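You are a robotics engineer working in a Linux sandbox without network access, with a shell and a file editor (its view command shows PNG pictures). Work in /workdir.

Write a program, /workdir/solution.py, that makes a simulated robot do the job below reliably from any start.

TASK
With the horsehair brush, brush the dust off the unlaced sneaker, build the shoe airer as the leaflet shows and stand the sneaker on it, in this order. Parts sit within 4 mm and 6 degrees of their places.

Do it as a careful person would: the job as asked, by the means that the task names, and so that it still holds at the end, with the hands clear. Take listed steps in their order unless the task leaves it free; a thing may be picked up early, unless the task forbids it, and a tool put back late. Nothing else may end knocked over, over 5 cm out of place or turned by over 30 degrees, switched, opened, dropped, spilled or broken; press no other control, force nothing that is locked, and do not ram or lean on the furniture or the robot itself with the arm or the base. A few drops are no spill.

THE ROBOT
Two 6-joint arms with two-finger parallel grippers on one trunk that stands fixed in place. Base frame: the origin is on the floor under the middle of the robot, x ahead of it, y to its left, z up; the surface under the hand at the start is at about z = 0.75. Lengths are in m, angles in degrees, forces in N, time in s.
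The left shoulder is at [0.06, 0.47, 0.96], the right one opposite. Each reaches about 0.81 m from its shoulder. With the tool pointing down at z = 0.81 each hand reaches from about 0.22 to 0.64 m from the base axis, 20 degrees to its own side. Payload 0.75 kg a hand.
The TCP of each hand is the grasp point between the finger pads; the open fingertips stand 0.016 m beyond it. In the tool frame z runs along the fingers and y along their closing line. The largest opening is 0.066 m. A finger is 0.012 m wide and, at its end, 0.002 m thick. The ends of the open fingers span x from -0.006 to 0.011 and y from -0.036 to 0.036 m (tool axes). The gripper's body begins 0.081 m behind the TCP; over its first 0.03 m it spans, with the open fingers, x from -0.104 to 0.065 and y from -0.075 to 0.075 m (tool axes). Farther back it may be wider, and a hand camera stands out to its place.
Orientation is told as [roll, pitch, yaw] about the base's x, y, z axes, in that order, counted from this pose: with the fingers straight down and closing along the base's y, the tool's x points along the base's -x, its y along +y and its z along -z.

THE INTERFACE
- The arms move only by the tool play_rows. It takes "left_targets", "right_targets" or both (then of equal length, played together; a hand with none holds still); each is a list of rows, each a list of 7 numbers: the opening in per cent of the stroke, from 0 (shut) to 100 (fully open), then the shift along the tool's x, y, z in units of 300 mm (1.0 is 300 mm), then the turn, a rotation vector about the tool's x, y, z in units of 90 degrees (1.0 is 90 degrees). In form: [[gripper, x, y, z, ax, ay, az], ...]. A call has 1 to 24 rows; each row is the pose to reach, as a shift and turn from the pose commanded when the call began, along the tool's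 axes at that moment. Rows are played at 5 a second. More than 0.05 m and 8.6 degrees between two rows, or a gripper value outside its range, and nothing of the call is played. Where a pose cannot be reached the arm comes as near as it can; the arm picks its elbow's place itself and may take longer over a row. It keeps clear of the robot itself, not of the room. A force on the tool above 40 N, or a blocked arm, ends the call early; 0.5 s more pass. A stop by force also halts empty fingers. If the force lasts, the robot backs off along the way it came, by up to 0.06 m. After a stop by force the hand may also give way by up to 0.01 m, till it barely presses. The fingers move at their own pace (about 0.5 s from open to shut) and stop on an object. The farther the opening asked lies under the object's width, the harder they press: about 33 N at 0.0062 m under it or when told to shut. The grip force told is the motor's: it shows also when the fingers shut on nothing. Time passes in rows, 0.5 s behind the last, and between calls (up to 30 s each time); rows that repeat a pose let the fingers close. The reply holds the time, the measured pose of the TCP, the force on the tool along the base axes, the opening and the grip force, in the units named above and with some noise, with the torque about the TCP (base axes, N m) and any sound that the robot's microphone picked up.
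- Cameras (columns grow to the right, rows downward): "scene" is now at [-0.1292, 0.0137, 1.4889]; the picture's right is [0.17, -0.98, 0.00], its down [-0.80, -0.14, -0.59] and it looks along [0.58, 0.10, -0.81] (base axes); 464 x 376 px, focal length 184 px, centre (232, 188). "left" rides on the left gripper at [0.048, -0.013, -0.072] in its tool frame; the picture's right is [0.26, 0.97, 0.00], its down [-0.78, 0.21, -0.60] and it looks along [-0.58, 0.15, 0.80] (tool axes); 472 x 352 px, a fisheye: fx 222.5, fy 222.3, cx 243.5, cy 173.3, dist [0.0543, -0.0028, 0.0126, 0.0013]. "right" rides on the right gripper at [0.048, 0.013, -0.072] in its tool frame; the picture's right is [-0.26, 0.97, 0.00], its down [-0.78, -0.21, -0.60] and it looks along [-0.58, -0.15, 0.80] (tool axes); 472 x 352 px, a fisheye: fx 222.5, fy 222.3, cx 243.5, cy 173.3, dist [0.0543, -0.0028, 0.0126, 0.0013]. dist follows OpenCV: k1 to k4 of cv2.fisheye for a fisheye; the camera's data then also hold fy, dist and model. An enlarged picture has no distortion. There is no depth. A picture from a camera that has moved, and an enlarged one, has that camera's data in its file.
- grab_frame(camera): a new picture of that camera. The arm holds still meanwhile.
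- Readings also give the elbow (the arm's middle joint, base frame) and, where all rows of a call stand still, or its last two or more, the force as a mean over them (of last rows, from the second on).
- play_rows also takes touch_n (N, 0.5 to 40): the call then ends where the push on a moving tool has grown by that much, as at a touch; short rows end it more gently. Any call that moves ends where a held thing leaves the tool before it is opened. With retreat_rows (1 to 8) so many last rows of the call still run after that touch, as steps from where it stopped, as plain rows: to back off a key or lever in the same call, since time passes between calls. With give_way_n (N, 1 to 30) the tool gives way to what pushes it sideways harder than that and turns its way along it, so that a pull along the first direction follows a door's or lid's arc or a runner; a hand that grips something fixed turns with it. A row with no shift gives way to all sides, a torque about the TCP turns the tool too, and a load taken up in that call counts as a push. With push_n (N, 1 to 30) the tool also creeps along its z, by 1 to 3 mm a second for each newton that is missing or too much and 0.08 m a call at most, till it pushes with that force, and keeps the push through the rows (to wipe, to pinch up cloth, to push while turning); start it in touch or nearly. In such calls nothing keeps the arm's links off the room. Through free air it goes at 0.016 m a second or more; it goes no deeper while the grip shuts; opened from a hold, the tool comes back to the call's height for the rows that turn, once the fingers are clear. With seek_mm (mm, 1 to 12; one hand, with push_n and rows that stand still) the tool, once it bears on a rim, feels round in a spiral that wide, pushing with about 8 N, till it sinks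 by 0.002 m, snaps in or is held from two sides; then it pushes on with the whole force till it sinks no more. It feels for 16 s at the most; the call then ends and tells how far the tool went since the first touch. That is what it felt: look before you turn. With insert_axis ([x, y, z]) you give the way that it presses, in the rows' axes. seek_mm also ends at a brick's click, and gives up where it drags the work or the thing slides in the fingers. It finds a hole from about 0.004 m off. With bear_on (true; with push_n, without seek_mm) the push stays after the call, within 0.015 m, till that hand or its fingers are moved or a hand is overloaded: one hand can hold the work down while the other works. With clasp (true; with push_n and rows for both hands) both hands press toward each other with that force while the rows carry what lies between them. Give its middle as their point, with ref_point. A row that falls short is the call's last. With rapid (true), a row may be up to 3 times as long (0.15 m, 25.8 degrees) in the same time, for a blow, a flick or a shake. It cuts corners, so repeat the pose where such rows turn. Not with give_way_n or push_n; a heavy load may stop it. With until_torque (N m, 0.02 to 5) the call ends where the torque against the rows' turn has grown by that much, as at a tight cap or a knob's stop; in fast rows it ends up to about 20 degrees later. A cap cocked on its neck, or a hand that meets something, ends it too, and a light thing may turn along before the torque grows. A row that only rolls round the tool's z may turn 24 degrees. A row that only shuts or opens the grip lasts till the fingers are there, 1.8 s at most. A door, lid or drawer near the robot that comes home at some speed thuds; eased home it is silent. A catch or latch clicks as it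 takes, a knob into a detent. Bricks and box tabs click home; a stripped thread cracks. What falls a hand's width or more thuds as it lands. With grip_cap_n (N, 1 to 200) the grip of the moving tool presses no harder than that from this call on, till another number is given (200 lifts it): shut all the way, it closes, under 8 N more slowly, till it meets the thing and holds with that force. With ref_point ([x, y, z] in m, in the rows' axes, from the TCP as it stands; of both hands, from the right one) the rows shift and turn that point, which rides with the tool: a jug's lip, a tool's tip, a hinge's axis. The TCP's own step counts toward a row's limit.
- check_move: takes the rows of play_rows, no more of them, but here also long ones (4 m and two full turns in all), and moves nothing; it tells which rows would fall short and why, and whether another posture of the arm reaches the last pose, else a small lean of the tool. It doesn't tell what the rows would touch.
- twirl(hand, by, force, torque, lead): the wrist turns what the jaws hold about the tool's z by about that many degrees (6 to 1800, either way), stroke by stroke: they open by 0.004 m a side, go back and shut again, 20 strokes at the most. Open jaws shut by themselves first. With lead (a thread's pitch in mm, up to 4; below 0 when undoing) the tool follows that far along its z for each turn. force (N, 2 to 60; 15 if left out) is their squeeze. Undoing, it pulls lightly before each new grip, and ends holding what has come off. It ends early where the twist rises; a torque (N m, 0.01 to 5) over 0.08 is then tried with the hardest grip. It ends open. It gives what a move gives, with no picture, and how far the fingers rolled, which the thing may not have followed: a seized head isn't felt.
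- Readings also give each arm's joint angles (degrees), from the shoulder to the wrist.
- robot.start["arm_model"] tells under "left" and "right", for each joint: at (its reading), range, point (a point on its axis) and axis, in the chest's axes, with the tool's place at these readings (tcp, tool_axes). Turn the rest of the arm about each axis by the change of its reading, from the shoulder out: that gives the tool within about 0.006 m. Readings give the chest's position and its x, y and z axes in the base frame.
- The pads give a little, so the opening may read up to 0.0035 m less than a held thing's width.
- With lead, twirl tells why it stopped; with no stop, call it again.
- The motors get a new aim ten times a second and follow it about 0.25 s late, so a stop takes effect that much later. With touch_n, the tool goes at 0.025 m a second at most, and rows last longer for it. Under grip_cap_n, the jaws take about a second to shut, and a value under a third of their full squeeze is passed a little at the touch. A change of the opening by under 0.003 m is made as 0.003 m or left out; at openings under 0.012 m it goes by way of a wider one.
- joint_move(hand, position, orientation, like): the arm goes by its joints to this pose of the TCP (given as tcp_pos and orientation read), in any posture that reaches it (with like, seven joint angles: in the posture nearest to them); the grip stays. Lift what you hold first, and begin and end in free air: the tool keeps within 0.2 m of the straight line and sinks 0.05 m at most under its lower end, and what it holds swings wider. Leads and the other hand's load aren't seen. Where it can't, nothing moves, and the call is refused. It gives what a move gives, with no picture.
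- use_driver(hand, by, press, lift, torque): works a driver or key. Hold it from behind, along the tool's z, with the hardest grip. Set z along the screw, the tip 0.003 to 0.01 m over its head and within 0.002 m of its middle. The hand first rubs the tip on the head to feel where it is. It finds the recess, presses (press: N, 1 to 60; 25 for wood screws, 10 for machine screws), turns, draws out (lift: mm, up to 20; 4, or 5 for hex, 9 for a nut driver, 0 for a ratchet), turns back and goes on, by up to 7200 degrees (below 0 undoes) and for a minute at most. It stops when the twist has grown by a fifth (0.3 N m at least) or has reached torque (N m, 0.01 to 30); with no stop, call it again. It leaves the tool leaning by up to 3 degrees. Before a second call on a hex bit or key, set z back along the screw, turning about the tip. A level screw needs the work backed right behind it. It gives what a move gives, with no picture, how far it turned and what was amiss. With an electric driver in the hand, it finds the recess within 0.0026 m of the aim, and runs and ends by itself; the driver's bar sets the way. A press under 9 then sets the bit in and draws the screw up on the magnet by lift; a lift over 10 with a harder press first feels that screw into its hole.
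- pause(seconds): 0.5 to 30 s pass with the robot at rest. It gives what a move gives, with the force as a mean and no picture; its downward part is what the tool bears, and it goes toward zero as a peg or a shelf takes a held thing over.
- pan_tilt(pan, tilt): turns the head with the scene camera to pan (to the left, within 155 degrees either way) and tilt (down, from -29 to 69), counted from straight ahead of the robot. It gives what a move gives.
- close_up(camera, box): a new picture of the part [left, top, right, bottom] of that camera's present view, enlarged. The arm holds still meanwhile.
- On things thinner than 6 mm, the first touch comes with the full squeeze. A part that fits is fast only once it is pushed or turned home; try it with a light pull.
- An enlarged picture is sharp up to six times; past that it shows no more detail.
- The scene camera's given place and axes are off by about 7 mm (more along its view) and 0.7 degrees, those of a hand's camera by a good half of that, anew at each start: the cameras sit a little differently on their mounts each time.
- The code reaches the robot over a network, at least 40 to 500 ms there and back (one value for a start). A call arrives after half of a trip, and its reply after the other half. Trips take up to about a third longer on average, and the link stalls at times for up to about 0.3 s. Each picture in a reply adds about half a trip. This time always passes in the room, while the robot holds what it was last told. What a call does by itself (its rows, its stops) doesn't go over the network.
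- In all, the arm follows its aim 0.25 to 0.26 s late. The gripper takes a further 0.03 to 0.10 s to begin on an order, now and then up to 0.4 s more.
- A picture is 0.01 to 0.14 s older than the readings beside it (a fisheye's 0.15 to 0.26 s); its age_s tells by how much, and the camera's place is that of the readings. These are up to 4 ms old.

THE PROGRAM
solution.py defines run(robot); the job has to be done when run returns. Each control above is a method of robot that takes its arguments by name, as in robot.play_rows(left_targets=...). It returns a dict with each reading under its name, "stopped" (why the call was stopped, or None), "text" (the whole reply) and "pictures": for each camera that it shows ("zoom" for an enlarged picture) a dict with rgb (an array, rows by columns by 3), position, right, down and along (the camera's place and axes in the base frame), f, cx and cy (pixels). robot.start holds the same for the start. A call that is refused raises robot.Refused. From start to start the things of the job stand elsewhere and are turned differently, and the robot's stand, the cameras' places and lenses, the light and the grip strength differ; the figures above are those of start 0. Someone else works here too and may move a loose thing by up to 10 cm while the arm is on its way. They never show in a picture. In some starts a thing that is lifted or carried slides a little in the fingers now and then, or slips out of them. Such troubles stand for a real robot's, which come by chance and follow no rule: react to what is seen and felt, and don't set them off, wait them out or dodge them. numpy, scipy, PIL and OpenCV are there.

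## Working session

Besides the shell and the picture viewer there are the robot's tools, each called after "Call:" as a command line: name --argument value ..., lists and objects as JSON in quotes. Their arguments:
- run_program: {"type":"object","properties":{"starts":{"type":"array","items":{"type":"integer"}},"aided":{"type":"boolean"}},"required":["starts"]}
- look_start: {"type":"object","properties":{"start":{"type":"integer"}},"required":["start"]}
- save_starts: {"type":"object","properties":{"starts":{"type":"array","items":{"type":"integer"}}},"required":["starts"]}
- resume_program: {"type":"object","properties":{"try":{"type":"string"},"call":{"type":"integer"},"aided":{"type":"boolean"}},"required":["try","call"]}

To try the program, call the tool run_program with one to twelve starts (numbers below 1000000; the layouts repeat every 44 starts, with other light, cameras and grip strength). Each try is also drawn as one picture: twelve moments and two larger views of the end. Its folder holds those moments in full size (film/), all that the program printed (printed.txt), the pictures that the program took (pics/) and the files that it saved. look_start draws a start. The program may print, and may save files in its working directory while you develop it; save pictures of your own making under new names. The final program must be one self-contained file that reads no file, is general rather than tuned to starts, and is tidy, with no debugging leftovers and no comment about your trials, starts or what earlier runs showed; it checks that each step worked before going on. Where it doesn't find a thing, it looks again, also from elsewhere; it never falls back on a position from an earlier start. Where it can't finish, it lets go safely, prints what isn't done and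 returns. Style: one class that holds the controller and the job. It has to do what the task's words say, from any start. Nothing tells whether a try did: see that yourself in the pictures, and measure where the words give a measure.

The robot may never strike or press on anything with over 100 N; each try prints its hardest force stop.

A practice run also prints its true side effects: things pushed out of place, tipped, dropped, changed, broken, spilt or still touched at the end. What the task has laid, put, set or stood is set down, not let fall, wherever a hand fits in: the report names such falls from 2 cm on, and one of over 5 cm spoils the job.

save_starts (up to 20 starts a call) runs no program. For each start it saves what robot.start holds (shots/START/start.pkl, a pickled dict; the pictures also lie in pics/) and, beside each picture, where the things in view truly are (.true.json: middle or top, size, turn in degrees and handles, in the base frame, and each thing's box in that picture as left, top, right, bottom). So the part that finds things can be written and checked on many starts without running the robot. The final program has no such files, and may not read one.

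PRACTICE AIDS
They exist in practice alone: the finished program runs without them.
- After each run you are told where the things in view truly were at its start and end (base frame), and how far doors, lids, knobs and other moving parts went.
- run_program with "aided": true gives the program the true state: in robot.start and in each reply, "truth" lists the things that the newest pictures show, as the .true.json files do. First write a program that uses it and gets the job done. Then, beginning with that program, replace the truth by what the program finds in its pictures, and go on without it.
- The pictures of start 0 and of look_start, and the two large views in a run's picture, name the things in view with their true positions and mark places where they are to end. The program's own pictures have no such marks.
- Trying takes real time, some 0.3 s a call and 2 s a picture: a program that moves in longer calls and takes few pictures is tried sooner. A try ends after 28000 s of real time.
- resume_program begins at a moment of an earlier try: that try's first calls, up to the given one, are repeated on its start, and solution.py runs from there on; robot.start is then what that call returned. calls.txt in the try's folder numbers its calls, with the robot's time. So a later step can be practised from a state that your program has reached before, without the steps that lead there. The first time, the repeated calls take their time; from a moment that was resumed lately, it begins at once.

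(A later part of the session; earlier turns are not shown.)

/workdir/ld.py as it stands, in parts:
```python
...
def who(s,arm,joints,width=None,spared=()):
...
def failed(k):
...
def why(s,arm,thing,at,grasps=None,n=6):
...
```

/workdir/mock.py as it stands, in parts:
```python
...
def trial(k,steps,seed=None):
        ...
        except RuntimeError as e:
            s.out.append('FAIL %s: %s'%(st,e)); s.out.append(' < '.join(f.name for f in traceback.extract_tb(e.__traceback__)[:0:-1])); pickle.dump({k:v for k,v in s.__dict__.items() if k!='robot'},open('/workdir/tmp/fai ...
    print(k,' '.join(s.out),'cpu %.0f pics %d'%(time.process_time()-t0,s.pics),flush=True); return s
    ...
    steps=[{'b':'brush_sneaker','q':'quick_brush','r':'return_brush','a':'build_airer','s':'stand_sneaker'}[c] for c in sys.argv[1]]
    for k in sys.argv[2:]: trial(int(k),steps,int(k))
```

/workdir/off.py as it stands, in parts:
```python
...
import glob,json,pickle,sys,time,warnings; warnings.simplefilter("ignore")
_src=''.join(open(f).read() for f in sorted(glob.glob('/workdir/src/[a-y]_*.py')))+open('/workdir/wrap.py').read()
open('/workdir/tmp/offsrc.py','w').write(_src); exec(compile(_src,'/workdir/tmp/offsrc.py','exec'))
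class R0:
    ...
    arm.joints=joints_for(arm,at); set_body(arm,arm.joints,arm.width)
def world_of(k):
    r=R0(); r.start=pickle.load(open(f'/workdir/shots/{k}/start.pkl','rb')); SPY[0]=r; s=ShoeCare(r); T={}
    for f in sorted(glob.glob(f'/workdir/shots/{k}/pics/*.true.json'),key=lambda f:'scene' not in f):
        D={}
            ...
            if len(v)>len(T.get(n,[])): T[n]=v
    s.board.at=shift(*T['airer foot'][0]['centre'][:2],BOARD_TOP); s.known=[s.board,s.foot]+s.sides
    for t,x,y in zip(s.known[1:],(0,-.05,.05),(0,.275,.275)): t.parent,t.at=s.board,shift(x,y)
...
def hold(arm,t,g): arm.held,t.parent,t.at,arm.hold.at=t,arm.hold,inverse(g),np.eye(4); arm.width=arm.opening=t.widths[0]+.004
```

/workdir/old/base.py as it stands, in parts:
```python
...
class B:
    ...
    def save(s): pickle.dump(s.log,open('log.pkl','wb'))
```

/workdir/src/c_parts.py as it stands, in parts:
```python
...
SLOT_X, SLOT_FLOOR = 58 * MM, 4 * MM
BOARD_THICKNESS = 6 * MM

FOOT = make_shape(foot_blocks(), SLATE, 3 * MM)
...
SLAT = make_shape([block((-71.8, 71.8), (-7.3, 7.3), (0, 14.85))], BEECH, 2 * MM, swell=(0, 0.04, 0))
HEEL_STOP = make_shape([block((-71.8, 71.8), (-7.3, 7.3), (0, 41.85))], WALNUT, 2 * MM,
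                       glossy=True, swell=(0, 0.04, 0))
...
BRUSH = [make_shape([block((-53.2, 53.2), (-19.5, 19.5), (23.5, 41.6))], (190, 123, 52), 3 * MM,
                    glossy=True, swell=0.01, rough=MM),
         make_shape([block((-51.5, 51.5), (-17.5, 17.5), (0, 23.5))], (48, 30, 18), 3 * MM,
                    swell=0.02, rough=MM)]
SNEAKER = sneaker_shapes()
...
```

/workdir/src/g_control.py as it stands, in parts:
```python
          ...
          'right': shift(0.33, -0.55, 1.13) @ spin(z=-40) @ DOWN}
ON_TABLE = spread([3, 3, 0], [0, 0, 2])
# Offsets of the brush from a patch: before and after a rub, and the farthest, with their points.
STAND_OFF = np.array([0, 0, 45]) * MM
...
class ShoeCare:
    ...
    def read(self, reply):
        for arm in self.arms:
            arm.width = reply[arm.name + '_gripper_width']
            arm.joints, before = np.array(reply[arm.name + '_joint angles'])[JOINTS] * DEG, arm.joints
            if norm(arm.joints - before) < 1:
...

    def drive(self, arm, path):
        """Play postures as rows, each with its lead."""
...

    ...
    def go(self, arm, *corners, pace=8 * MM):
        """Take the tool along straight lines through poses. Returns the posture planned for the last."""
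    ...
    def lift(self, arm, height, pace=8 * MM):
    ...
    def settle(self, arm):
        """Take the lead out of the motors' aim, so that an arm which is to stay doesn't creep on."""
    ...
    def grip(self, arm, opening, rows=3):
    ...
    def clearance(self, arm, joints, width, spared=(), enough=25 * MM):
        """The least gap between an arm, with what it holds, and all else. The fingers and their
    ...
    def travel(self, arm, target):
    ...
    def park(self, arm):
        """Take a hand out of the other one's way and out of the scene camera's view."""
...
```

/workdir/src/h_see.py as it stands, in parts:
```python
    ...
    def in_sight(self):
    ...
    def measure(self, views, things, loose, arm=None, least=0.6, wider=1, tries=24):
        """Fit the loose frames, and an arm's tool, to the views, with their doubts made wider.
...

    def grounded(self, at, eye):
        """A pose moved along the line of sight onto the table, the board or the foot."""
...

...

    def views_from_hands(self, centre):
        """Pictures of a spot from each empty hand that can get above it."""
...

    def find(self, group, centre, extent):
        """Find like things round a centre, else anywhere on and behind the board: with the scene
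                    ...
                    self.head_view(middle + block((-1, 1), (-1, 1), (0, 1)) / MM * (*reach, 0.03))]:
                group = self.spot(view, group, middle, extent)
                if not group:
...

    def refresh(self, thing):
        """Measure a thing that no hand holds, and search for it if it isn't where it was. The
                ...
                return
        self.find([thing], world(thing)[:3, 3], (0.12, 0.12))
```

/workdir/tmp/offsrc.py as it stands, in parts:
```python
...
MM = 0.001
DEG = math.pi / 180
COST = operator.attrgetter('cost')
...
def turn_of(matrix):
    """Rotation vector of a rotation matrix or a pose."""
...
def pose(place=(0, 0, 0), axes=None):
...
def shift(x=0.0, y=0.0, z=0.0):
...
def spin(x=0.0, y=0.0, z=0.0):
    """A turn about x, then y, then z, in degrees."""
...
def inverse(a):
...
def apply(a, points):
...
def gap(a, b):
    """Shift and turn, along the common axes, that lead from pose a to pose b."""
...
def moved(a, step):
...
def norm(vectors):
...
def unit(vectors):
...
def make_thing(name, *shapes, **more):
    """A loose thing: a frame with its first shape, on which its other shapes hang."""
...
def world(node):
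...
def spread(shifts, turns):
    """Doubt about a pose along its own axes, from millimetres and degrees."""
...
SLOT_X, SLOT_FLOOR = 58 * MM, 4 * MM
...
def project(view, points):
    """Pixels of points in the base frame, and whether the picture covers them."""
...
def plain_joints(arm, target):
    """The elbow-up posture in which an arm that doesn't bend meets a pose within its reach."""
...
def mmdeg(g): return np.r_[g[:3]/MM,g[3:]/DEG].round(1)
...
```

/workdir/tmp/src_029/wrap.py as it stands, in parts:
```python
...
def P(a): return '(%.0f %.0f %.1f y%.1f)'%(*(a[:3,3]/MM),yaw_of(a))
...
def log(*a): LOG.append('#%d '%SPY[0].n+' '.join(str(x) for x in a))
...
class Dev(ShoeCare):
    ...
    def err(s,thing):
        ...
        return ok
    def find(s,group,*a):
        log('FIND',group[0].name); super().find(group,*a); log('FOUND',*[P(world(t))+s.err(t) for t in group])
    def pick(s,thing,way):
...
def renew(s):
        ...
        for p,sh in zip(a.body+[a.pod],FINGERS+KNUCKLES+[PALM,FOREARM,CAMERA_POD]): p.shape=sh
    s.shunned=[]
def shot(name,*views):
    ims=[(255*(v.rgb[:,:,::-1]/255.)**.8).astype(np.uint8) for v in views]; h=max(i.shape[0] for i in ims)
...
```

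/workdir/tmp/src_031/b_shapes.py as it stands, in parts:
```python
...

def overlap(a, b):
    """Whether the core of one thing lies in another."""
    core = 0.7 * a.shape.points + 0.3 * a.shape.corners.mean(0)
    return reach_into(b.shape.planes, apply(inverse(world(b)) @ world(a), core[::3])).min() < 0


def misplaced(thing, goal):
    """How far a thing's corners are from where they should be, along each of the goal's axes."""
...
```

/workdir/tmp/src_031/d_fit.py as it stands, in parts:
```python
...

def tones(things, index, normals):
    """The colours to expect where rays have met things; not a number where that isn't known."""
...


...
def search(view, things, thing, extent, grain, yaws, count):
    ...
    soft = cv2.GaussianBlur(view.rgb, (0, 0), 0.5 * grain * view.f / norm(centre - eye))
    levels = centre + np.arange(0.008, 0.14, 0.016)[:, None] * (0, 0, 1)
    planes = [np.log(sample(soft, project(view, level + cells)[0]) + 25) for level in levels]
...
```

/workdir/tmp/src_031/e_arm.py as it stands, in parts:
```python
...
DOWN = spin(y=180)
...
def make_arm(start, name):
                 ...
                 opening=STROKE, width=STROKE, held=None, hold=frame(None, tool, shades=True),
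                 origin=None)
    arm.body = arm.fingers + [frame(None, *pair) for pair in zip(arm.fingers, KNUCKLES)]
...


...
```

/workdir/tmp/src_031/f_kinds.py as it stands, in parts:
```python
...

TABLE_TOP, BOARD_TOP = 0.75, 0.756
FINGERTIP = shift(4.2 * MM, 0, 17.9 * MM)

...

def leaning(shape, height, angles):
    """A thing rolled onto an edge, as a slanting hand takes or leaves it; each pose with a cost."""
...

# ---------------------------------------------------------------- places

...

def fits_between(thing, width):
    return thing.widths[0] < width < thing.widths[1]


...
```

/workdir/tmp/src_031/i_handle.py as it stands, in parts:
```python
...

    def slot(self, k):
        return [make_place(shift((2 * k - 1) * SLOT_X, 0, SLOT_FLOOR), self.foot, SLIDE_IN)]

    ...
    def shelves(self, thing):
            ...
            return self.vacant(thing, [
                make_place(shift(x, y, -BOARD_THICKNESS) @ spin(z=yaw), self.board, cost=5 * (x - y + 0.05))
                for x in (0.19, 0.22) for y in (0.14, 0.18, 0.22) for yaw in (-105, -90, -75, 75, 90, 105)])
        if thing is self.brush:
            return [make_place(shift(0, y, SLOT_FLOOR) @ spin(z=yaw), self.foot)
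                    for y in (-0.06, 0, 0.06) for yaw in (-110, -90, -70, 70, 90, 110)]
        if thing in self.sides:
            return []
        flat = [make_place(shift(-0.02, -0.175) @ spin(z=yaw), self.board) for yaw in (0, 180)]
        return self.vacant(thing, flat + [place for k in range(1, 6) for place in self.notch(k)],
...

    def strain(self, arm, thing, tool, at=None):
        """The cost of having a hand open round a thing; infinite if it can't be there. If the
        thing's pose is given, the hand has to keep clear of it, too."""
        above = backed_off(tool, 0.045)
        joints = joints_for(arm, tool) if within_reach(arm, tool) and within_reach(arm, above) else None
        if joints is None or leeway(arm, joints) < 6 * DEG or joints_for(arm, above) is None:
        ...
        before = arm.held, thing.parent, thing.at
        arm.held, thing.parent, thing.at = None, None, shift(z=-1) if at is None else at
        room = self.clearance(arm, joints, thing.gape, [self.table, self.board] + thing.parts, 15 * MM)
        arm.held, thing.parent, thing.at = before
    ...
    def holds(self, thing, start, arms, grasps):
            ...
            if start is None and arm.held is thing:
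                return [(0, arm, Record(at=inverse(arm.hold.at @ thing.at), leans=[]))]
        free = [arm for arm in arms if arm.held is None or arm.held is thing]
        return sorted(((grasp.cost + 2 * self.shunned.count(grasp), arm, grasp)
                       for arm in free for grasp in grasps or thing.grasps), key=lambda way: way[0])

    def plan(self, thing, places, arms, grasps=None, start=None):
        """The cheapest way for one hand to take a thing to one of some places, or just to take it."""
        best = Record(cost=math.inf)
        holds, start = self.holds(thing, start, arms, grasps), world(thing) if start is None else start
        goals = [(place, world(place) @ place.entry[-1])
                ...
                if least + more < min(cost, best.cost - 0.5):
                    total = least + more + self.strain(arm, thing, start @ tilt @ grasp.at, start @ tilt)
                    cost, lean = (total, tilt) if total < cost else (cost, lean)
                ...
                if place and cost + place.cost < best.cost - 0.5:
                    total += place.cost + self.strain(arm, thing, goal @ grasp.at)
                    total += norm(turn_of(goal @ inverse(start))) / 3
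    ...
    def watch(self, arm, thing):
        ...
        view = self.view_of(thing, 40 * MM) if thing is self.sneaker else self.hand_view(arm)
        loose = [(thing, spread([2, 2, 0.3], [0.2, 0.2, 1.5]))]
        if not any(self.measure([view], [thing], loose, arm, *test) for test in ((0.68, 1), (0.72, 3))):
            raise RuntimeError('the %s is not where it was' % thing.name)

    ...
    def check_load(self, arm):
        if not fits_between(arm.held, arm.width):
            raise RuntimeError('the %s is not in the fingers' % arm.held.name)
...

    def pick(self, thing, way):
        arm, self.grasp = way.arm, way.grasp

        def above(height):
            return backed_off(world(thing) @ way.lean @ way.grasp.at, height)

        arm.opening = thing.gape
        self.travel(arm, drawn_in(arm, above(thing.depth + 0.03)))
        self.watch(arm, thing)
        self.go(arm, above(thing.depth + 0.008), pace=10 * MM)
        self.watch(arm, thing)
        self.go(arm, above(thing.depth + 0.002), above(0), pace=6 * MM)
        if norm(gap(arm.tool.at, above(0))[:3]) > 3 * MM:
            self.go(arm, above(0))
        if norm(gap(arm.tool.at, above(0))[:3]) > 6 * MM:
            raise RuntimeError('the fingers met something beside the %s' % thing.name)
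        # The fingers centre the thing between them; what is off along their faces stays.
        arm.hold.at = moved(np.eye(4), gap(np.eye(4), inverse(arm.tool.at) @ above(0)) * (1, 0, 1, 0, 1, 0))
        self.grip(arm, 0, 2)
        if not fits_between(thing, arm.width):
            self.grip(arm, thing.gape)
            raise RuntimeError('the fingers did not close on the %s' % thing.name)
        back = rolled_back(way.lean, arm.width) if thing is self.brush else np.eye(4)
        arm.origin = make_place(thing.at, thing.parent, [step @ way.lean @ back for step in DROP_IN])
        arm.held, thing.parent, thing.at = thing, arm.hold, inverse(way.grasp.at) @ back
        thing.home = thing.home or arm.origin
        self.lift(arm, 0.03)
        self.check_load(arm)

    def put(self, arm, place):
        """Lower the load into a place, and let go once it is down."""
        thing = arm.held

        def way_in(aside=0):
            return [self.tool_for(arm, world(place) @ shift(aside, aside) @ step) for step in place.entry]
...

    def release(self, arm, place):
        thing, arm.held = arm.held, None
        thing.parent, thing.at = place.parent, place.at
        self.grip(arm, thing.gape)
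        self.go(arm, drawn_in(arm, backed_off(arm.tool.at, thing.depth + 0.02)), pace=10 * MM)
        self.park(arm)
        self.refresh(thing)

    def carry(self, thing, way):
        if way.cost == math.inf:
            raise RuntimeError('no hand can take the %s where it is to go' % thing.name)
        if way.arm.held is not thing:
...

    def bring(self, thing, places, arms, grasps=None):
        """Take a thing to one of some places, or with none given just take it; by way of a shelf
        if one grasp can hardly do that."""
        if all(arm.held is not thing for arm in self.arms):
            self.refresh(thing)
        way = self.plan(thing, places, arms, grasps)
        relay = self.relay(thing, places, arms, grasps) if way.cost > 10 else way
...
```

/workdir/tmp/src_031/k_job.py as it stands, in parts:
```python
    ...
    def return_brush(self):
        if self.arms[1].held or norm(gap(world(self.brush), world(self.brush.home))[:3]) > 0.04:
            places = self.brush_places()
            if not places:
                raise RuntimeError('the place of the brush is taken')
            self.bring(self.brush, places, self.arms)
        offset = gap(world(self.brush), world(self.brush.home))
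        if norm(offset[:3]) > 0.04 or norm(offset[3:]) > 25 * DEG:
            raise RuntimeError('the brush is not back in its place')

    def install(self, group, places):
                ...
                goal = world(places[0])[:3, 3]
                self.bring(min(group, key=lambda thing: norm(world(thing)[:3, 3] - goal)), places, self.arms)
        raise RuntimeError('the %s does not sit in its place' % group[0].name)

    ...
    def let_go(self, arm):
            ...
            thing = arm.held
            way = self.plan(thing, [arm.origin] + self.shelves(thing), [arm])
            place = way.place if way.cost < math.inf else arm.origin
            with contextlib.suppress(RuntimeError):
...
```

```bash
cd /workdir; cat > /tmp/e.py <<'E'
from sub import sub
import re
# ---- kinds
f='/workdir/src/f_kinds.py'; s=open(f).read()
a=s.index('def leaning('); b=s.index('# ---------------------------------------------------------------- places')
s=s[:a]+'''def resting(shape, at):
    """A pose raised or lowered till the shape touches the ground."""
    return shift(z=-apply(at, shape.corners)[:, 2].min()) @ at


def leaning(shape, height, angles):
    """A thing rolled onto an edge, as a slanting hand takes or leaves it; each pose with a cost."""
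    return [((angle / 10) ** 2, resting(shape, rolled(angle, height))) for angle in angles]


def rolled_back(lean, width):
    """How far the brush has failed to roll with a slanting hand. It holds the fingers wider then."""
    askew = np.interp(width / MM, (39.2, 41.3, 43.7), (0, 8, 22))
    return rolled(-np.clip(turn_of(lean)[0] / DEG, -askew, askew), 32)


def grasps_along(site, jaws, offsets, tilts=(-20, 0, 20), leans=((0, np.eye(4)),), flips=(0, 0)):
    """Tool poses that close across a site's x axis with the fingertips at it. jaws tells in mm how
    far the fingers are open round the thing, between which widths they are on it, and how far they
    reach down its sides. flips is the cost of having the camera behind the fingers and ahead."""
    gape, narrowest, widest, depth = np.array(jaws) * MM
    return [Record(key=object(), gape=gape, widths=(narrowest, widest), depth=depth, leans=leans,
                   cost=abs(offset) / 40 + (tilt / 25) ** 2 + flips[flip],
                   at=site @ shift(offset * MM, 0, 5 * MM * math.sin(abs(tilt) * DEG))
                   @ spin(y=tilt) @ spin(z=180 * flip) @ DOWN @ inverse(FINGERTIP))
            for offset, tilt, flip in itertools.product(offsets, tilts, (0, 1))]


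def sideways(middle, beyond, jaws, offsets):
    """Grasps of a thing that lies on either side, with the fingertips some mm beyond its middle."""
    return [grasp for roll in (90, -90)
            for grasp in grasps_along(middle @ spin(x=roll) @ shift(z=-beyond * MM), jaws, offsets)]


def pinches(side, x, tilts, cost=0):
    """Grasps of the wall beside the sneaker's ankle, on its right (-1) or its left side (1)."""
    wall = shift(x * MM, side * 38 * MM, 60 * MM) @ spin(x=8.5 * side, z=8.5 * side)
    return grasps_along(wall, (36, 4, 21, 32), [0], tilts,
                        leaning(SNEAKER[0], 76, np.arange(0, 29, 7) * -side),
                        (cost + 1 - side, cost + 1 + side))


def backed_off(tool, height):
    """A tool's pose raised by some height in the plane of its fingers."""
    way = (0, 0, 1) - tool[2, 1] * tool[:3, 1]
    return shift(*way * height / way[2]) @ tool


# Beside the robot's platform there is room only for the thin ends of the fingers.
SIDE_GRASPS = [grasp for z, jaws, offsets, cost in ((34, (26, 4, 13, 35), (-15, 0), 0),
                                                    (45, (18, 4, 13, 24), (-3,), 3))
               for grasp in grasps_along(shift(z=z * MM) @ spin(z=90), jaws, offsets,
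                                         range(-30, 31, 10), flips=(cost, cost))]
HEEL_STOP_SITE, HEEL_STOP_JAWS = shift(z=20 * MM), (38, 11, 20, 22)
BRUSH_SITE, BRUSH_JAWS = shift(z=18 * MM), (58, 34, 45, 24)
BRUSH_LEANS = leaning(BRUSH[1], 32, (0, -8, 8, -16, 16, -22, 22))
BRUSH_ON_SIDE = sideways(shift(z=20.8 * MM), 6, (62, 25, 47, 26), (-32, 32))
BRUSH_ON_BACK = grasps_along(shift(z=36 * MM) @ spin(x=180), (58, 34, 45, 36), (-30, 30))
# For brushing it is held at the end that works, where a push has no leverage on the grip. Its
# other end is on the camera's side.
BRUSHING_GRASPS = [grasp for grasp in grasps_along(BRUSH_SITE, BRUSH_JAWS, (-38, 38), (-12, -3, 6), BRUSH_LEANS[:3])
                   if grasp.at[0, 0] * grasp.at[0, 3] < 0]
PINCHES = {side: pinches(side, -66, [-10]) for side in (-1, 1)}

# A search goes by grain and yaws, after a fall also by rests; sharpness is the share of the edges
# that a good fit meets. A toppled thing is lifted by one of its rescues, and the other hand has it
# upright by one of its takings. play: how it may shift in the fingers. slack: how far from its
# place it may end.
FIXTURE_KIND = dict(sharpness=0.9, grain=4 * MM, yaws=range(-45, 46, 5), rests=[])
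PART_KIND = dict(play=spread([1.5, 0.2, 1], [0.5, 2, 0.4]), slack=4 * MM)
SIDE_KIND = dict(PART_KIND, sharpness=0.85, grain=3 * MM, yaws=range(0, 360, 4),
                 rests=[spin(y=angle) for angle in (0, 30, -30, 60, -60, 90, -90)],
                 rescues=sideways(shift(0, 44 * MM, 27.5 * MM) @ spin(z=90), 3, (66, 49, 59, 8), [0]),
                 grasps=SIDE_GRASPS, takings=SIDE_GRASPS)
SLAT_KIND = dict(PART_KIND, sharpness=0.92, grain=2 * MM, yaws=range(0, 180, 4), rests=[spin()],
                 grasps=grasps_along(shift(z=3.5 * MM), (27, 11, 20, 12), range(-26, 27, 13),
                                     range(-40, 41, 10), leaning(SLAT, 9, (0, -10, 10, -20, 20))))
HEEL_STOP_KIND = dict(SLAT_KIND, sharpness=0.85, rests=[spin(), spin(x=90)],
                      rescues=sideways(shift(z=21 * MM), 4, (56, 37, 47, 12), (-38, 38)),
                      takings=grasps_along(HEEL_STOP_SITE, HEEL_STOP_JAWS, (-24, 24)),
                      grasps=grasps_along(HEEL_STOP_SITE, HEEL_STOP_JAWS, range(-26, 27, 13), range(-40, 41, 10),
                                          leaning(HEEL_STOP, 28, (0, -15, 15, -24, 24, -30, 30))))
BRUSH_KIND = dict(sharpness=0.98, grain=3 * MM, yaws=range(0, 180, 8), slack=8 * MM,
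                  rests=[spin(x=angle) for angle in (0, 90, -90, 180)],
                  rescues=BRUSH_ON_SIDE + BRUSH_ON_BACK,
                  takings=grasps_along(BRUSH_SITE, BRUSH_JAWS, (-26, 26)),
                  grasps=grasps_along(BRUSH_SITE, BRUSH_JAWS, range(-24, 25, 12), range(-50, 51, 10), BRUSH_LEANS),
                  play=spread([1.5, 0.6, 1.5], [2.5, 3, 1]))
SNEAKER_KIND = dict(sharpness=0.58, grain=4 * MM, yaws=range(0, 360, 8), rests=[spin()], slack=9 * MM,
                    grasps=sum((PINCHES[side] + pinches(side, -82, (0, 10, 20), 3) for side in (-1, 1)), []),
                    play=spread([1.5, 0.3, 1.2], [3, 3, 2]))


'''+s[b:]
open(f,'w').write(s)
sub('src/f_kinds.py','''def fits_between(thing, width):
    return thing.widths[0] < width < thing.widths[1]
''','''def has_hold(arm):
    return arm.grasp.widths[0] < arm.width < arm.grasp.widths[1]


def toppled(thing):
    return world(thing)[2, 2] < 0.7
''')
# ---- shapes
sub('src/b_shapes.py','''def overlap(a, b):
    """Whether the core of one thing lies in another."""
    core = 0.7 * a.shape.points + 0.3 * a.shape.corners.mean(0)
    return reach_into(b.shape.planes, apply(inverse(world(b)) @ world(a), core[::3])).min() < 0


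''','')
sub('src/d_fit.py','''def tones(''','''def in_line(eye, a, b):
    """Whether much of one thing is seen from an eye where another one is."""
    core = apply(world(a), 0.7 * a.shape.points + 0.3 * a.corners.mean(0))[::3]
    return (cast(eye, unit(core - eye), b.parts)[1] >= 0).mean() > 0.35


def tones(''')
sub('src/d_fit.py',"levels = centre + np.arange(0.008, 0.14, 0.016)[:, None] * (0, 0, 1)","levels = np.array([(*centre[:2], TABLE_TOP + z) for z in np.arange(0.011, 0.14, 0.016)])")
sub('src/f_kinds.py',"TABLE_TOP, BOARD_TOP = 0.75, 0.756\n","")
sub('src/c_parts.py',"BOARD_THICKNESS = 6 * MM\n","TABLE_TOP, BOARD_TOP = 0.75, 0.756\n")
sub('src/i_handle.py',"shift(x, y, -BOARD_THICKNESS)","shift(x, y, TABLE_TOP - BOARD_TOP)")
sub('src/e_arm.py',"                 origin=None)","                 grasp=None, origin=None)")
sub('src/g_control.py',"ON_TABLE = spread([3, 3, 0], [0, 0, 2])\n","ON_TABLE, ASLANT = spread([3, 3, 0], [0, 0, 2]), spread(3, 5)\n")
# ---- seeing
f='/workdir/src/h_see.py'; s=open(f).read()
a=s.index('    def grounded('); b=s.index('    def views_from_hands')
s=s[:a]+'''    def ground(self, thing, eye):
        """Move a thing along the line of sight to the lowest place where it is in nothing else."""
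        corners = apply(thing.at, thing.corners)
        ray = (eye - corners.mean(0)) / (eye - corners.mean(0))[2]
        thing.at = shift(*ray * (TABLE_TOP - corners[:, 2].min())) @ thing.at
        supports = [part for other in self.known for part in other.parts]
        for _ in range(50):
            if all(distance(part, other, 0) > -1.2 * MM for part in thing.parts[:2] for other in supports):
                return
            thing.at = shift(*ray * 2 * MM) @ thing.at

    def spot(self, view, group, centre, extent, fallen):
        """Search a view for like things that are not known; for fallen ones also aslant and
        toppled. Those found become known; the others are returned."""
        like, eye = group[0], world(view.camera)[:3, 3]
        probe = make_thing(like.name, *(part.shape for part in like.parts))
        things, places = self.in_sight() + probe.parts, []

        def is_new():
            return not any(in_line(eye, probe, other) for other in self.known
                           if other not in (self.board, self.foot))

        for rest, doubt, doubtful in [(spin(), ON_TABLE, 0)] + [(rest, ASLANT, 0.08) for rest in like.rests] * fallen:
            probe.at = shift(*centre[:2], (TABLE_TOP + BOARD_TOP) / 2) @ resting(probe, rest)
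            for score, probe.at in search(view, things, probe, extent, like.grain, like.yaws, 3 + 2 * len(group)):
                if not is_new():
                    continue
                for scale, tries in ((2, 32), (1, 8), (1, 1)):
                    self.ground(probe, eye)
                    result = fit([view], things, probe.parts, [(probe, scale * doubt)], tries)
                in_full = len(visible_edges(view, probe.parts, probe.parts).points)
                share = result.met.sum() / max(result.count.sum(), 0.5 * in_full, 20) / like.sharpness - doubtful
                if min(share, result.support / like.sharpness) > 0.75:
                    places.append((share + score, probe.at))
        missing = list(group)
        for _, probe.at in sorted(places, key=lambda place: -place[0]):
            if missing and is_new():
                thing = missing.pop(0)
                flip = like.yaws.stop == 180 and world(thing)[:3, 0] @ probe.at[:3, 0] < 0
                thing.parent, thing.at = None, probe.at @ spin(z=180 * flip)
                self.known.append(thing)
        return missing

'''+s[b:]
open(f,'w').write(s)
sub('src/h_see.py',"def find(self, group, centre, extent):","def find(self, group, centre, extent, fallen=False):")
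sub('src/h_see.py',"group = self.spot(view, group, middle, extent)","group = self.spot(view, group, middle, extent, fallen)")
sub('src/h_see.py',"self.find([thing], world(thing)[:3, 3], (0.12, 0.12))","self.find([thing], world(thing)[:3, 3], (0.12, 0.12), fallen=True)")
# ---- handling
f='src/i_handle.py'
sub(f,'''            return [make_place(shift(0, y, SLOT_FLOOR) @ spin(z=yaw), self.foot)
                    for y in (-0.06, 0, 0.06) for yaw in (-110, -90, -70, 70, 90, 110)]
        if thing in self.sides:
            return []
''','''            return self.vacant(thing, [make_place(shift(0, y, SLOT_FLOOR) @ spin(z=yaw), self.foot)
                                       for y in (-0.06, 0, 0.06) for yaw in (-110, -90, -70, 70, 90, 110)],
                               [self.board, self.foot])
        if thing in self.sides:
            return self.slot(self.sides.index(thing))
''')
sub(f,"self.foot, SLIDE_IN)]","self.foot, SLIDE_IN)]")
sub(f,'''    def strain(self, arm, thing, tool, at=None):
        """The cost of having a hand open round a thing; infinite if it can't be there. If the
        thing's pose is given, the hand has to keep clear of it, too."""
        above = backed_off(tool, 0.045)
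''','''    def strain(self, arm, thing, grasp, at, taking=False):
        """The cost of having a hand open round a thing at a pose; infinite if it can't be there.
        In taking it, the hand has to keep clear of the thing, too."""
        tool = at @ grasp.at
        above = backed_off(tool, 0.045)
''')
sub(f,"None, None, shift(z=-1) if at is None else at","None, None, at if taking else shift(z=-1)")
sub(f,"self.clearance(arm, joints, thing.gape, [self.table","self.clearance(arm, joints, grasp.gape, [self.table")
sub(f,"Record(at=inverse(arm.hold.at @ thing.at), leans=[]))]","Record(at=inverse(arm.hold.at @ thing.at), gape=arm.grasp.gape, leans=[]))]")
sub(f,"self.strain(arm, thing, start @ tilt @ grasp.at, start @ tilt)","self.strain(arm, thing, grasp, start @ tilt, taking=True)")
sub(f,"self.strain(arm, thing, goal @ grasp.at)","self.strain(arm, thing, grasp, goal)")
sub(f,'''        loose = [(thing, spread([2, 2, 0.3], [0.2, 0.2, 1.5]))]
        if not any(self.measure([view], [thing], loose, arm, *test) for test in ((0.68, 1), (0.72, 3))):
''','''        level = spread([2, 2, 0.3], [0.2, 0.2, 1.5])
        tests = [(level, 0.68, 1), (level, 0.72, 3)] if world(thing)[2, 2] > 0.9995 else [(ASLANT, 0.72, 1)]
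        if not any(self.measure([view], [thing], [(thing, doubt)], arm, *test)
                   for doubt, *test in tests + [(ASLANT, 0.75, 2)]):
''')
sub(f,"        if not fits_between(arm.held, arm.width):","        if not has_hold(arm):")
s=open('/workdir/'+f).read()
a=s.index('    def pick('); b=s.index('    def put(')
s=s[:a]+'''    def pick(self, thing, way):
        """Take a thing from where it lies, or from the other hand."""
        arm, grasp, other = way.arm, way.grasp, self.partner(way.arm)
        self.grasp, arm.grasp, arm.opening = grasp, grasp, grasp.gape

        def above(height):
            return backed_off(world(thing) @ way.lean @ grasp.at, height)

        self.travel(arm, drawn_in(arm, above(grasp.depth + 0.03)))
        self.watch(arm, thing)
        self.go(arm, above(grasp.depth + 0.008), pace=10 * MM)
        self.watch(arm, thing)
        self.go(arm, above(grasp.depth + 0.002), above(0), pace=6 * MM)
        if norm(gap(arm.tool.at, above(0))[:3]) > 3 * MM:
            self.go(arm, above(0))
        if norm(gap(arm.tool.at, above(0))[:3]) < 6 * MM:
            # The fingers centre the thing between them; what is off along their faces stays.
            arm.hold.at = moved(np.eye(4), gap(np.eye(4), inverse(arm.tool.at) @ above(0)) * (1, 0, 1, 0, 1, 0))
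            self.grip(arm, 0, 2)
        if not has_hold(arm):
            self.withdraw(arm)
            raise RuntimeError('the fingers did not close on the %s' % thing.name)
        back = rolled_back(way.lean, arm.width) if thing is self.brush else np.eye(4)
        axes = pose(axes=world(thing)[:3, :3])
        arm.origin = make_place(thing.at, thing.parent, [axes.T @ step @ axes @ way.lean @ back for step in DROP_IN])
        arm.held, thing.parent, thing.at = thing, arm.hold, inverse(grasp.at) @ back
        thing.home = thing.home or arm.origin
        if other.held is thing:
            arm.origin, other.held = other.origin, None
            self.withdraw(other)
        self.lift(arm, 0.03)
        self.check_load(arm)

'''+s[b:]
open('/workdir/'+f,'w').write(s)
sub(f,'''    def release(self, arm, place):
        thing, arm.held = arm.held, None
        thing.parent, thing.at = place.parent, place.at
        self.grip(arm, thing.gape)
        self.go(arm, drawn_in(arm, backed_off(arm.tool.at, thing.depth + 0.02)), pace=10 * MM)
        self.park(arm)
        self.refresh(thing)

    def carry(self, thing, way):
        if way.cost == math.inf:
''','''    def withdraw(self, arm):
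        self.grip(arm, arm.grasp.gape)
        self.go(arm, drawn_in(arm, backed_off(arm.tool.at, arm.grasp.depth + 0.02)), pace=10 * MM)
        self.park(arm)

    def release(self, arm, place):
        thing, arm.held = arm.held, None
        thing.parent, thing.at = place.parent, place.at
        self.withdraw(arm)
        self.refresh(thing)

    def carry(self, thing, way):
        if way.cost == math.inf:
            self.shunned.append(thing)
''')
sub(f,'''    def bring(self, thing, places, arms, grasps=None):
        """Take a thing to one of some places, or with none given just take it; by way of a shelf
        if one grasp can hardly do that."""
        if all(arm.held is not thing for arm in self.arms):
            self.refresh(thing)
''','''    def hand_over(self, giver, grasps):
        """Hold a load aslant between the arms and take it with the other hand, which is returned."""
        thing, taker, best = giver.held, self.partner(giver), Record(cost=math.inf)
        self.watch_load(giver)
        for x, y, heading, lean in itertools.product((0.3, 0.4), (-0.08, 0.08), range(0, 360, 30), (-45, 45)):
            tool = shift(x, y, 0.93) @ spin(x=lean, z=heading) @ DOWN
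            joints = joints_for(giver, tool) if within_reach(giver, tool) else None
            if joints is not None and self.clearance(giver, joints, giver.width) > 20 * MM:
                set_body(giver, joints, giver.width)
                way = self.plan(thing, [], [taker], grasps, world(thing))
                set_body(giver, giver.joints, giver.width)
                way.cost, way.tool = way.cost + effort(giver, joints), tool
                best = min(best, way, key=COST)
        if best.cost < math.inf:
            self.travel(giver, best.tool)
            self.settle(giver)
            self.watch_load(giver)
        self.carry(thing, best)
        return taker

    def stand_up(self, thing, places):
        """Take a toppled thing to one of some places: from hand to hand, a quarter turn each time."""
        takings = {arm.name: [grasp for grasp in thing.takings if any(
            self.strain(arm, thing, grasp, world(place) @ place.entry[-1]) < math.inf for place in places)]
            for arm in self.arms}
        way = self.plan(thing, [], [self.partner(arm) for arm in self.arms if takings[arm.name]], thing.rescues)
        self.carry(thing, way)
        arm = self.hand_over(way.arm, BRUSH_ON_SIDE) if way.grasp in BRUSH_ON_BACK else way.arm
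        arm = self.hand_over(arm, takings[self.partner(arm).name])
        self.watch_load(arm)
        self.carry(thing, self.plan(thing, places, [arm]))

    def bring(self, thing, places, arms, grasps=None):
        """Take a thing to one of some places, or with none given just take it; by way of a shelf
        if one grasp can hardly do that."""
        if all(arm.held is not thing for arm in self.arms):
            self.refresh(thing)
            if toppled(thing):
                self.stand_up(thing, places + self.shelves(thing))
                if sits(thing, places):
                    return None
''')
sub(f,"for arm in free for grasp in grasps or thing.grasps)","for arm in free for grasp in (thing.grasps if grasps is None else grasps))")
sub('src/g_control.py','''    def drive(self''','''    def partner(self, arm):
        return self.arms[arm is self.arms[0]]

    def drive(self''')
# ---- job
f='src/k_job.py'
sub(f,'''        if self.arms[1].held or norm(gap(world(self.brush), world(self.brush.home))[:3]) > 0.04:
            places = self.brush_places()
            if not places:
                raise RuntimeError('the place of the brush is taken')
            self.bring(self.brush, places, self.arms)
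        offset = gap(world(self.brush), world(self.brush.home))
        if norm(offset[:3]) > 0.04 or norm(offset[3:]) > 25 * DEG:
            raise RuntimeError('the brush is not back in its place')
''','''        def is_back():
            offset = gap(world(self.brush), world(self.brush.home))
            return (self.brush in self.known and not self.arms[1].held
                    and norm(offset[:3]) < 0.04 and norm(offset[3:]) < 25 * DEG)

        if not is_back() and self.brush_places():
            self.bring(self.brush, self.brush_places(), self.arms)
        if not is_back():
            raise RuntimeError('the brush is not back in its place')
''')
sub(f,'''                self.bring(min(group, key=lambda thing: norm(world(thing)[:3, 3] - goal)), places, self.arms)
''','''                nearest = min(group, key=lambda thing: norm(world(thing)[:3, 3] - goal) + self.shunned.count(thing))
                self.bring(nearest, places, self.arms)
''')
sub(f,'''            way = self.plan(thing, [arm.origin] + self.shelves(thing), [arm])
''','''            parts = [other for other in self.known if other not in (self.brush, self.sneaker)]
            way = self.plan(thing, self.vacant(thing, [arm.origin], parts) or self.shelves(thing), [arm])
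''')
sub(f,'''        for arm in self.arms:
            self.let_go(arm)
        for thing in''','''        for arm in sorted(self.arms, key=lambda arm: bool(arm.held) and has_hold(arm)):
            load = arm.held
            self.let_go(arm)
            if load and load not in self.known:
                self.refresh(load)
        for thing in''')
E
PYTHONPATH=tmp python3 /tmp/e.py; sed -n '/def let_go/,/def insist/p' src/k_job.py; grep -n "gape\|widths\|\.depth\|fits_between" src/*.py wrap.py mock.py ld.py off.py | grep -v f_kinds
```

```text
    def let_go(self, arm):
        """Set down what a hand holds, if need be without seeing it, and park the hand."""
        if arm.held and arm.width < 2.5 * MM:
            attach(arm.held, None)
            self.known.remove(arm.held)
            arm.held = None
        if arm.held:
            thing = arm.held
            parts = [other for other in self.known if other not in (self.brush, self.sneaker)]
            way = self.plan(thing, self.vacant(thing, [arm.origin], parts) or self.shelves(thing), [arm])
            place = way.place if way.cost < math.inf else arm.origin
            with contextlib.suppress(RuntimeError):
                self.put(arm, place)
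            if arm.held:
                steps = [drawn_in(arm, self.tool_for(arm, world(place) @ step)) for step in place.entry]
                self.travel(arm, drawn_in(arm, shift(z=0.025) @ steps[0]))
                self.go(arm, *steps, pace=4 * MM)
                self.release(arm, place)
        self.park(arm)

    def recover(self):
        """After a mishap: empty and park both hands, and look at everything anew."""
        self.shunned.append(self.grasp)
        for arm in sorted(self.arms, key=lambda arm: bool(arm.held) and has_hold(arm)):
            load = arm.held
            self.let_go(arm)
            if load and load not in self.known:
                self.refresh(load)
        for thing in [thing for thing in self.known if thing is not self.board]:
            with contextlib.suppress(RuntimeError):
                self.refresh(thing)

    def insist(self, step):
src/i_handle.py:64:        room = self.clearance(arm, joints, grasp.gape, [self.table, self.board] + thing.parts, 15 * MM)
src/i_handle.py:75:                return [(0, arm, Record(at=inverse(arm.hold.at @ thing.at), gape=arm.grasp.gape, leans=[]))]
src/i_handle.py:151:        self.grasp, arm.grasp, arm.opening = grasp, grasp, grasp.gape
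src/i_handle.py:156:        self.travel(arm, drawn_in(arm, above(grasp.depth + 0.03)))
src/i_handle.py:158:        self.go(arm, above(grasp.depth + 0.008), pace=10 * MM)
src/i_handle.py:160:        self.go(arm, above(grasp.depth + 0.002), above(0), pace=6 * MM)
src/i_handle.py:201:        self.grip(arm, arm.grasp.gape)
src/i_handle.py:202:        self.go(arm, drawn_in(arm, backed_off(arm.tool.at, arm.grasp.depth + 0.02)), pace=10 * MM)
mock.py:15:        s._w=sum(thing.widths)/2 if thing is not s.sneaker else .008; way.arm.width=thing.gape; g=way.grasp.at
ld.py:17:        b=thing.parent,thing.at,arm.held; thing.parent,thing.at,arm.held=None,at,None; w=who(s,arm,q,thing.gape,[s.table,s.board]+thing.parts); thing.parent,thing.at,arm.held=b
off.py:23:def hold(arm,t,g): arm.held,t.parent,t.at,arm.hold.at=t,arm.hold,inverse(g),np.eye(4); arm.width=arm.opening=t.widths[0]+.004
```

```bash
cd /workdir; cat > /tmp/e.py <<'E'
from sub import sub
sub('src/k_job.py','''            way = self.plan(thing, self.vacant(thing, [arm.origin], parts) or self.shelves(thing), [arm])
            place = way.place if way.cost < math.inf else arm.origin
''','''            places = self.vacant(thing, [arm.origin], parts) + self.shelves(thing)
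            place = self.plan(thing, places, [arm]).place or arm.origin
''')
sub('src/i_handle.py','''        best = Record(cost=math.inf)
        holds, start''','''        best = Record(cost=math.inf, place=None)
        holds, start''')
sub('src/i_handle.py','''    def slot(self, k):
        return [make_place(shift((2 * k - 1) * SLOT_X, 0, SLOT_FLOOR), self.foot, SLIDE_IN)]''','''    def slot(self, k, cost=0):
        return [make_place(shift((2 * k - 1) * SLOT_X, 0, SLOT_FLOOR), self.foot, SLIDE_IN, cost)]''')
sub('src/i_handle.py',"return self.slot(self.sides.index(thing))","return self.slot(self.sides.index(thing), cost=5)")
sub('mock.py',"s._w=sum(thing.widths)/2 if thing is not s.sneaker else .008; way.arm.width=thing.gape;","s._w=sum(way.grasp.widths)/2 if thing is not s.sneaker else .008; way.arm.width=way.grasp.gape;")
sub('ld.py',"w=who(s,arm,q,thing.gape,","w=who(s,arm,q,g.gape,")
sub('off.py',"def hold(arm,t,g): arm.held,t.parent,t.at,arm.hold.at=t,arm.hold,inverse(g),np.eye(4); arm.width=arm.opening=t.widths[0]+.004","def hold(arm,t,g): arm.held,t.parent,t.at,arm.hold.at,arm.grasp=t,arm.hold,inverse(g.at),np.eye(4),g; arm.width=arm.opening=g.widths[0]+.004")
sub('wrap.py',"    s.shunned=[]\n","    s.shunned=[]; s.platform=s.room[1]\n    for a in s.arms:\n        if a.held and not getattr(a,'grasp',0): a.grasp=a.held.grasps[0]\n")
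sub('wrap.py',"def find(s,group,*a):\n        log('FIND',group[0].name); super().find(group,*a); log('FOUND',*[P(world(t))+s.err(t) for t in group])","def find(s,group,*a,**k):\n        log('FIND',group[0].name); t0=_time.process_time(); super().find(group,*a,**k); log('FOUND',*[P(world(t))+'up%s'%world(t)[:3,2]+s.err(t) for t in group],'%.0fs'%(_time.process_time()-t0))")
sub('off.py',"def world_of(k):\n    r=R0();","def world_of(k):\n    k,dx,dy=k if isinstance(k,tuple) else (k,0,0)\n    r=R0();")
sub('off.py',"    s.board.at=shift(*T['airer foot']","    for v in T.values():\n        for t in v:\n            if 'centre' in t: t['centre']=np.array(t['centre'])+(dx,dy,0)\n    s.board.at=shift(*T['airer foot']")
sub('mock.py',"for k in sys.argv[2:]: trial(int(k),steps,int(k))","for k in sys.argv[2:]:\n        k=[int(x) for x in k.split(',')]; trial(k[0] if len(k)==1 else (k[0],k[1]*MM,k[2]*MM),steps,k[0])")
sub('mock.py',"'/workdir/tmp/fail%d.pkl'%k","'/workdir/tmp/fail%d.pkl'%np.ravel(k)[0]")
E
PYTHONPATH=tmp python3 /tmp/e.py; time ./mocks.sh qras 20 21 22 23 20,0,50 20,0,-50 20,0,150 20,0,100
```

```text
(20, 0.0, -0.05) brush:R1 sneak:L13 >220,220 sneak:L15 >190,220 [173s] >185,-119 [21s] side:L1 >58,0 side:L12 >-58,0 heel :R14/lean-24 >0,110 slat:R7 >0,66 slat:R2 >0,22 slat:R2 >0,-22 slat:R2 >0,-66 slat:R3/lean-10 >0,-110 [281s] sneak:L8 >0,-34 [33s] cpu 23 pics 130
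(20, 0.0, 0.05) brush:R3/lean8 sneak:L13 >220,220 sneak:L15 >190,220 [178s] >185,-119 [25s] side:L1 >58,0 side:L12 >-58,0 heel :R18/lean-24 >0,-22 heel :L1 >0,110 slat:L8 >0,66 slat:L4/lean-10 >0,22 slat:R3 >0,-22 slat:R2 >0,-66 slat:R3/lean-10 >0,-110 [323s] sneak:L9 >0,-34 [33s] cpu 24 pics 139
(20, 0.0, 0.1) brush:L8 >0,-60 brush:R2 sneak:L13 >220,220 sneak:L15 >190,220 [208s] >0,-60 brush:L2 >185,-119 [58s] side:L1 >58,0 side:L21 >-58,0 heel :R18/lean-24 >0,-66 heel :L1 >0,110 slat:L7 >0,66 slat:L3/lean-10 >0,22 slat:L4/lean-10 >0,-22 slat:R3 >0,-66 slat:R3/lean-10 >0,-110 [325s] sneak:L9 >0,-34 [33s] cpu 36 pics 157
(20, 0.0, 0.15) brush:L9 >0,-60 brush:R2 sneak:L13 >220,220 sneak:L15 >190,220 [210s] >0,-60 brush:L2 >185,-119 [59s] side:L1 >58,0 FAIL build_airer: no hand can take the side where it is to go carry < bring < install < build_airer cpu 33 pics 66
20 brush:R1 sneak:L13 >220,220 sneak:L15 >220,220 [173s] >185,-119 [24s] side:L1 >58,0 side:L12 >-58,0 heel :R18/lean-24 >0,22 heel :L1 >0,110 slat:L11/lean-10 >0,66 slat:R2 >0,22 slat:R2 >0,-22 slat:R2 >0,-66 slat:R3/lean-10 >0,-110 [318s] sneak:L8 >0,-34 [33s] cpu 44 pics 139
21 brush:L9 >0,-60 brush:R3 sneak:L13 >220,220 sneak:L15 >190,220 [209s] >0,-60 brush:L2 >191,-116 [58s] side:L1 >58,0 side:L1 >-58,0 heel :L16/lean-30 >0,110 slat:L10/lean10 >0,66 slat:L1 >0,22 slat:L4/lean-10 >0,-22 slat:R7/lean-10 >0,-66 slat:R9/lean-20 >0,-110 [301s] sneak:L9 >0,-34 [33s] cpu 48 pics 148
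22 brush:R4 sneak:L14 >220,220 sneak:L15 >190,220 [179s] >193,-52 [27s] side:L1 >58,0 side:L1 >-58,0 heel :R17/lean-24 >0,-66 heel :L1 >0,110 slat:L10/lean-10 >0,66 slat:L7/lean-20 >0,22 slat:R4 >0,-22 slat:R2 >0,-66 slat:R3/lean-10 >0,-110 [316s] sneak:L9 >0,-34 [33s] cpu 21 pics 139
23 brush:R2 sneak:L13 >220,220 sneak:L15 >220,220 [175s] >183,-119 [24s] side:L1 >58,0 side:L0 >-58,0 heel :R17/lean-30 >0,110 slat:R8 >0,66 slat:R2 >0,22 slat:R2 >0,-22 slat:R2 >0,-66 slat:R3/lean-10 >0,-110 [277s] sneak:L8 >0,-34 [33s] cpu 20 pics 130
real	2m8.743s
user	4m9.616s
sys	0m0.160s
```

```bash
cd /workdir; cat > tmp/t.py <<'E'
from ld import *
s=failed(20); L=s.arms[0]; t=s.sides[0]; print(P(world(t)),L.limits/DEG)
why(s,L,t,world(t),n=8)
for g in t.grasps:
    if g.gape<.02:
        q=joints_for(L,world(t)@g.at); print(mmdeg(gap(DOWN,g.at)).round(),None if q is None else (q/DEG).round(),s.strain(L,t,g,world(t),True),s.strain(L,t,g,world(s.slot(0)[0])@SLIDE_IN[-1]),(plain_joints(L,world(t)@g.at)/DEG).round())
E
./py tmp/t.py
```

```text
(215 460 756.0 y0.0) [[-175.  175.]
 [-104.   70.]
 [   2.  178.]
 [-175.  175.]
 [-105.  126.]
 [-175.  175.]]
left (4.8, [-0.0, -16.0, 61.0, 24.0, 24.0, -88.0], ('[[-26.0, -24.0, -55.0], [22.0, -0.0, 18.0]]', '[[-300.0, -600.0, 770.0], [177.0, 600.0, 835.0]]'))
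left (-0.2, [-0.0, -28.0, 50.0, 24.0, 24.0, -88.0], ('[[-20.0, -27.0, -82.0], [30.0, -5.0, -33.0]]', '[[-300.0, -600.0, 770.0], [177.0, 600.0, 835.0]]'))
left (-1.2, [-0.0, -20.0, 54.0, 24.0, -24.0, 88.0], ('[[-20.0, 5.0, -82.0], [30.0, 27.0, -33.0]]', '[[-300.0, -600.0, 770.0], [177.0, 600.0, 835.0]]'))
left (np.float64(-300.1903264581054), [-0.0, -13.0, 50.0, 24.0, 24.0, -88.0], 'reach 200')
left (np.float64(-300.33205862903594), [-0.0, -8.0, 65.0, 24.0, -24.0, 88.0], 'reach 200')
left (np.float64(-303.8989133901405), [-0.0, -5.0, 54.0, 24.0, -24.0, 88.0], 'reach 196')
left (np.float64(-306.46558542680737), [0.0, 10.0, 61.0, -24.0, 24.0, 88.0], 'reach 194')
left (np.float64(-306.49776150975043), [0.0, 13.0, 50.0, -24.0, 24.0, 88.0], 'reach 194')
[ -0.  -8.  65.  24. -24.  88.] None inf inf [ 36.  -3. 151. -32.  51. 151.]
[ -0. -16.  61.  24.  24. -88.] [ 38.  -1. 151. -31.  51. -28.] 4.546178745462309 inf [ 38.  -1. 151. -31.  51. -28.]
[ -0.  -5.  65.  16. -16.  89.] None inf 13.056972580708356 [ 27. -10. 154. -26.  44. 137.]
[ -0. -13.  62.  16.  16. -89.] None inf inf [ 29.  -8. 154. -26.  44. -40.]
[-0. -2. 64.  8. -8. 90.] None inf 9.813012282799903 [ 15. -14. 156. -16.  38. 118.]
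[ -0. -10.  63.   8.   8. -90.] None inf 9.19013261860626 [ 18. -13. 156. -16.  38. -59.]
[ 0.  1. 63.  0.  0. 90.] None inf 7.938255299685329 [  2. -16. 157.  -1.  35.  92.]
[ -0.  -7.  63.   0.   0. -90.] None inf 6.8417544720436485 [  5. -16. 157.  -1.  35. -84.]
[ 0.  4. 63. -8.  8. 90.] None inf 10.236458159998062 [-11. -14. 157.  15.  38.  66.]
[ -0.  -4.  64.  -8.  -8. -90.] None inf 8.758561880475543 [  -9.  -15.  157.   15.   38. -111.]
[  0.   7.  62. -16.  16.  89.] None inf inf [-23. -10. 155.  26.  43.  46.]
[ -0.  -1.  65. -16. -16. -89.] None inf 12.168779949813786 [ -21.  -11.  155.   27.   43. -132.]
[  0.  10.  61. -24.  24.  88.] None inf inf [-33.  -3. 153.  33.  49.  31.]
[ -0.   2.  65. -24. -24. -88.] None inf inf [ -31.   -4.  153.   33.   50. -147.]
```

```bash
cd /workdir; cat > tmp/t.py <<'E'
from sv import *
s=surveyed('031_start21'); v=s.overview
from PIL import Image
im=Image.fromarray((255*(v.rgb/255)**.45).astype(np.uint8)).resize((464*4,376*4),Image.BICUBIC); im=np.array(im)
for y0 in (.47,-.47):
  for r,z,c in ((.06,.84,(255,0,0)),(.075,.84,(0,255,0)),(.06,.90,(255,255,0)),(.075,.90,(0,255,255))):
    a=np.linspace(0,6.28,60); p=project(v,apply(s.platform.at,np.c_[.06+r*np.cos(a),y0+r*np.sin(a),np.full(60,z)]))[0]
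    for x,y in ((p+.5)*4).astype(int):
        if 0<x<1850 and 0<y<1500: im[y-1:y+2,x-1:x+2]=c
Image.fromarray(np.hstack([im[780:1400,:600],im[780:1400,1256:]])).save('/workdir/tmp/a.png')
E
./py tmp/t.py
```

```text
(no output)
```

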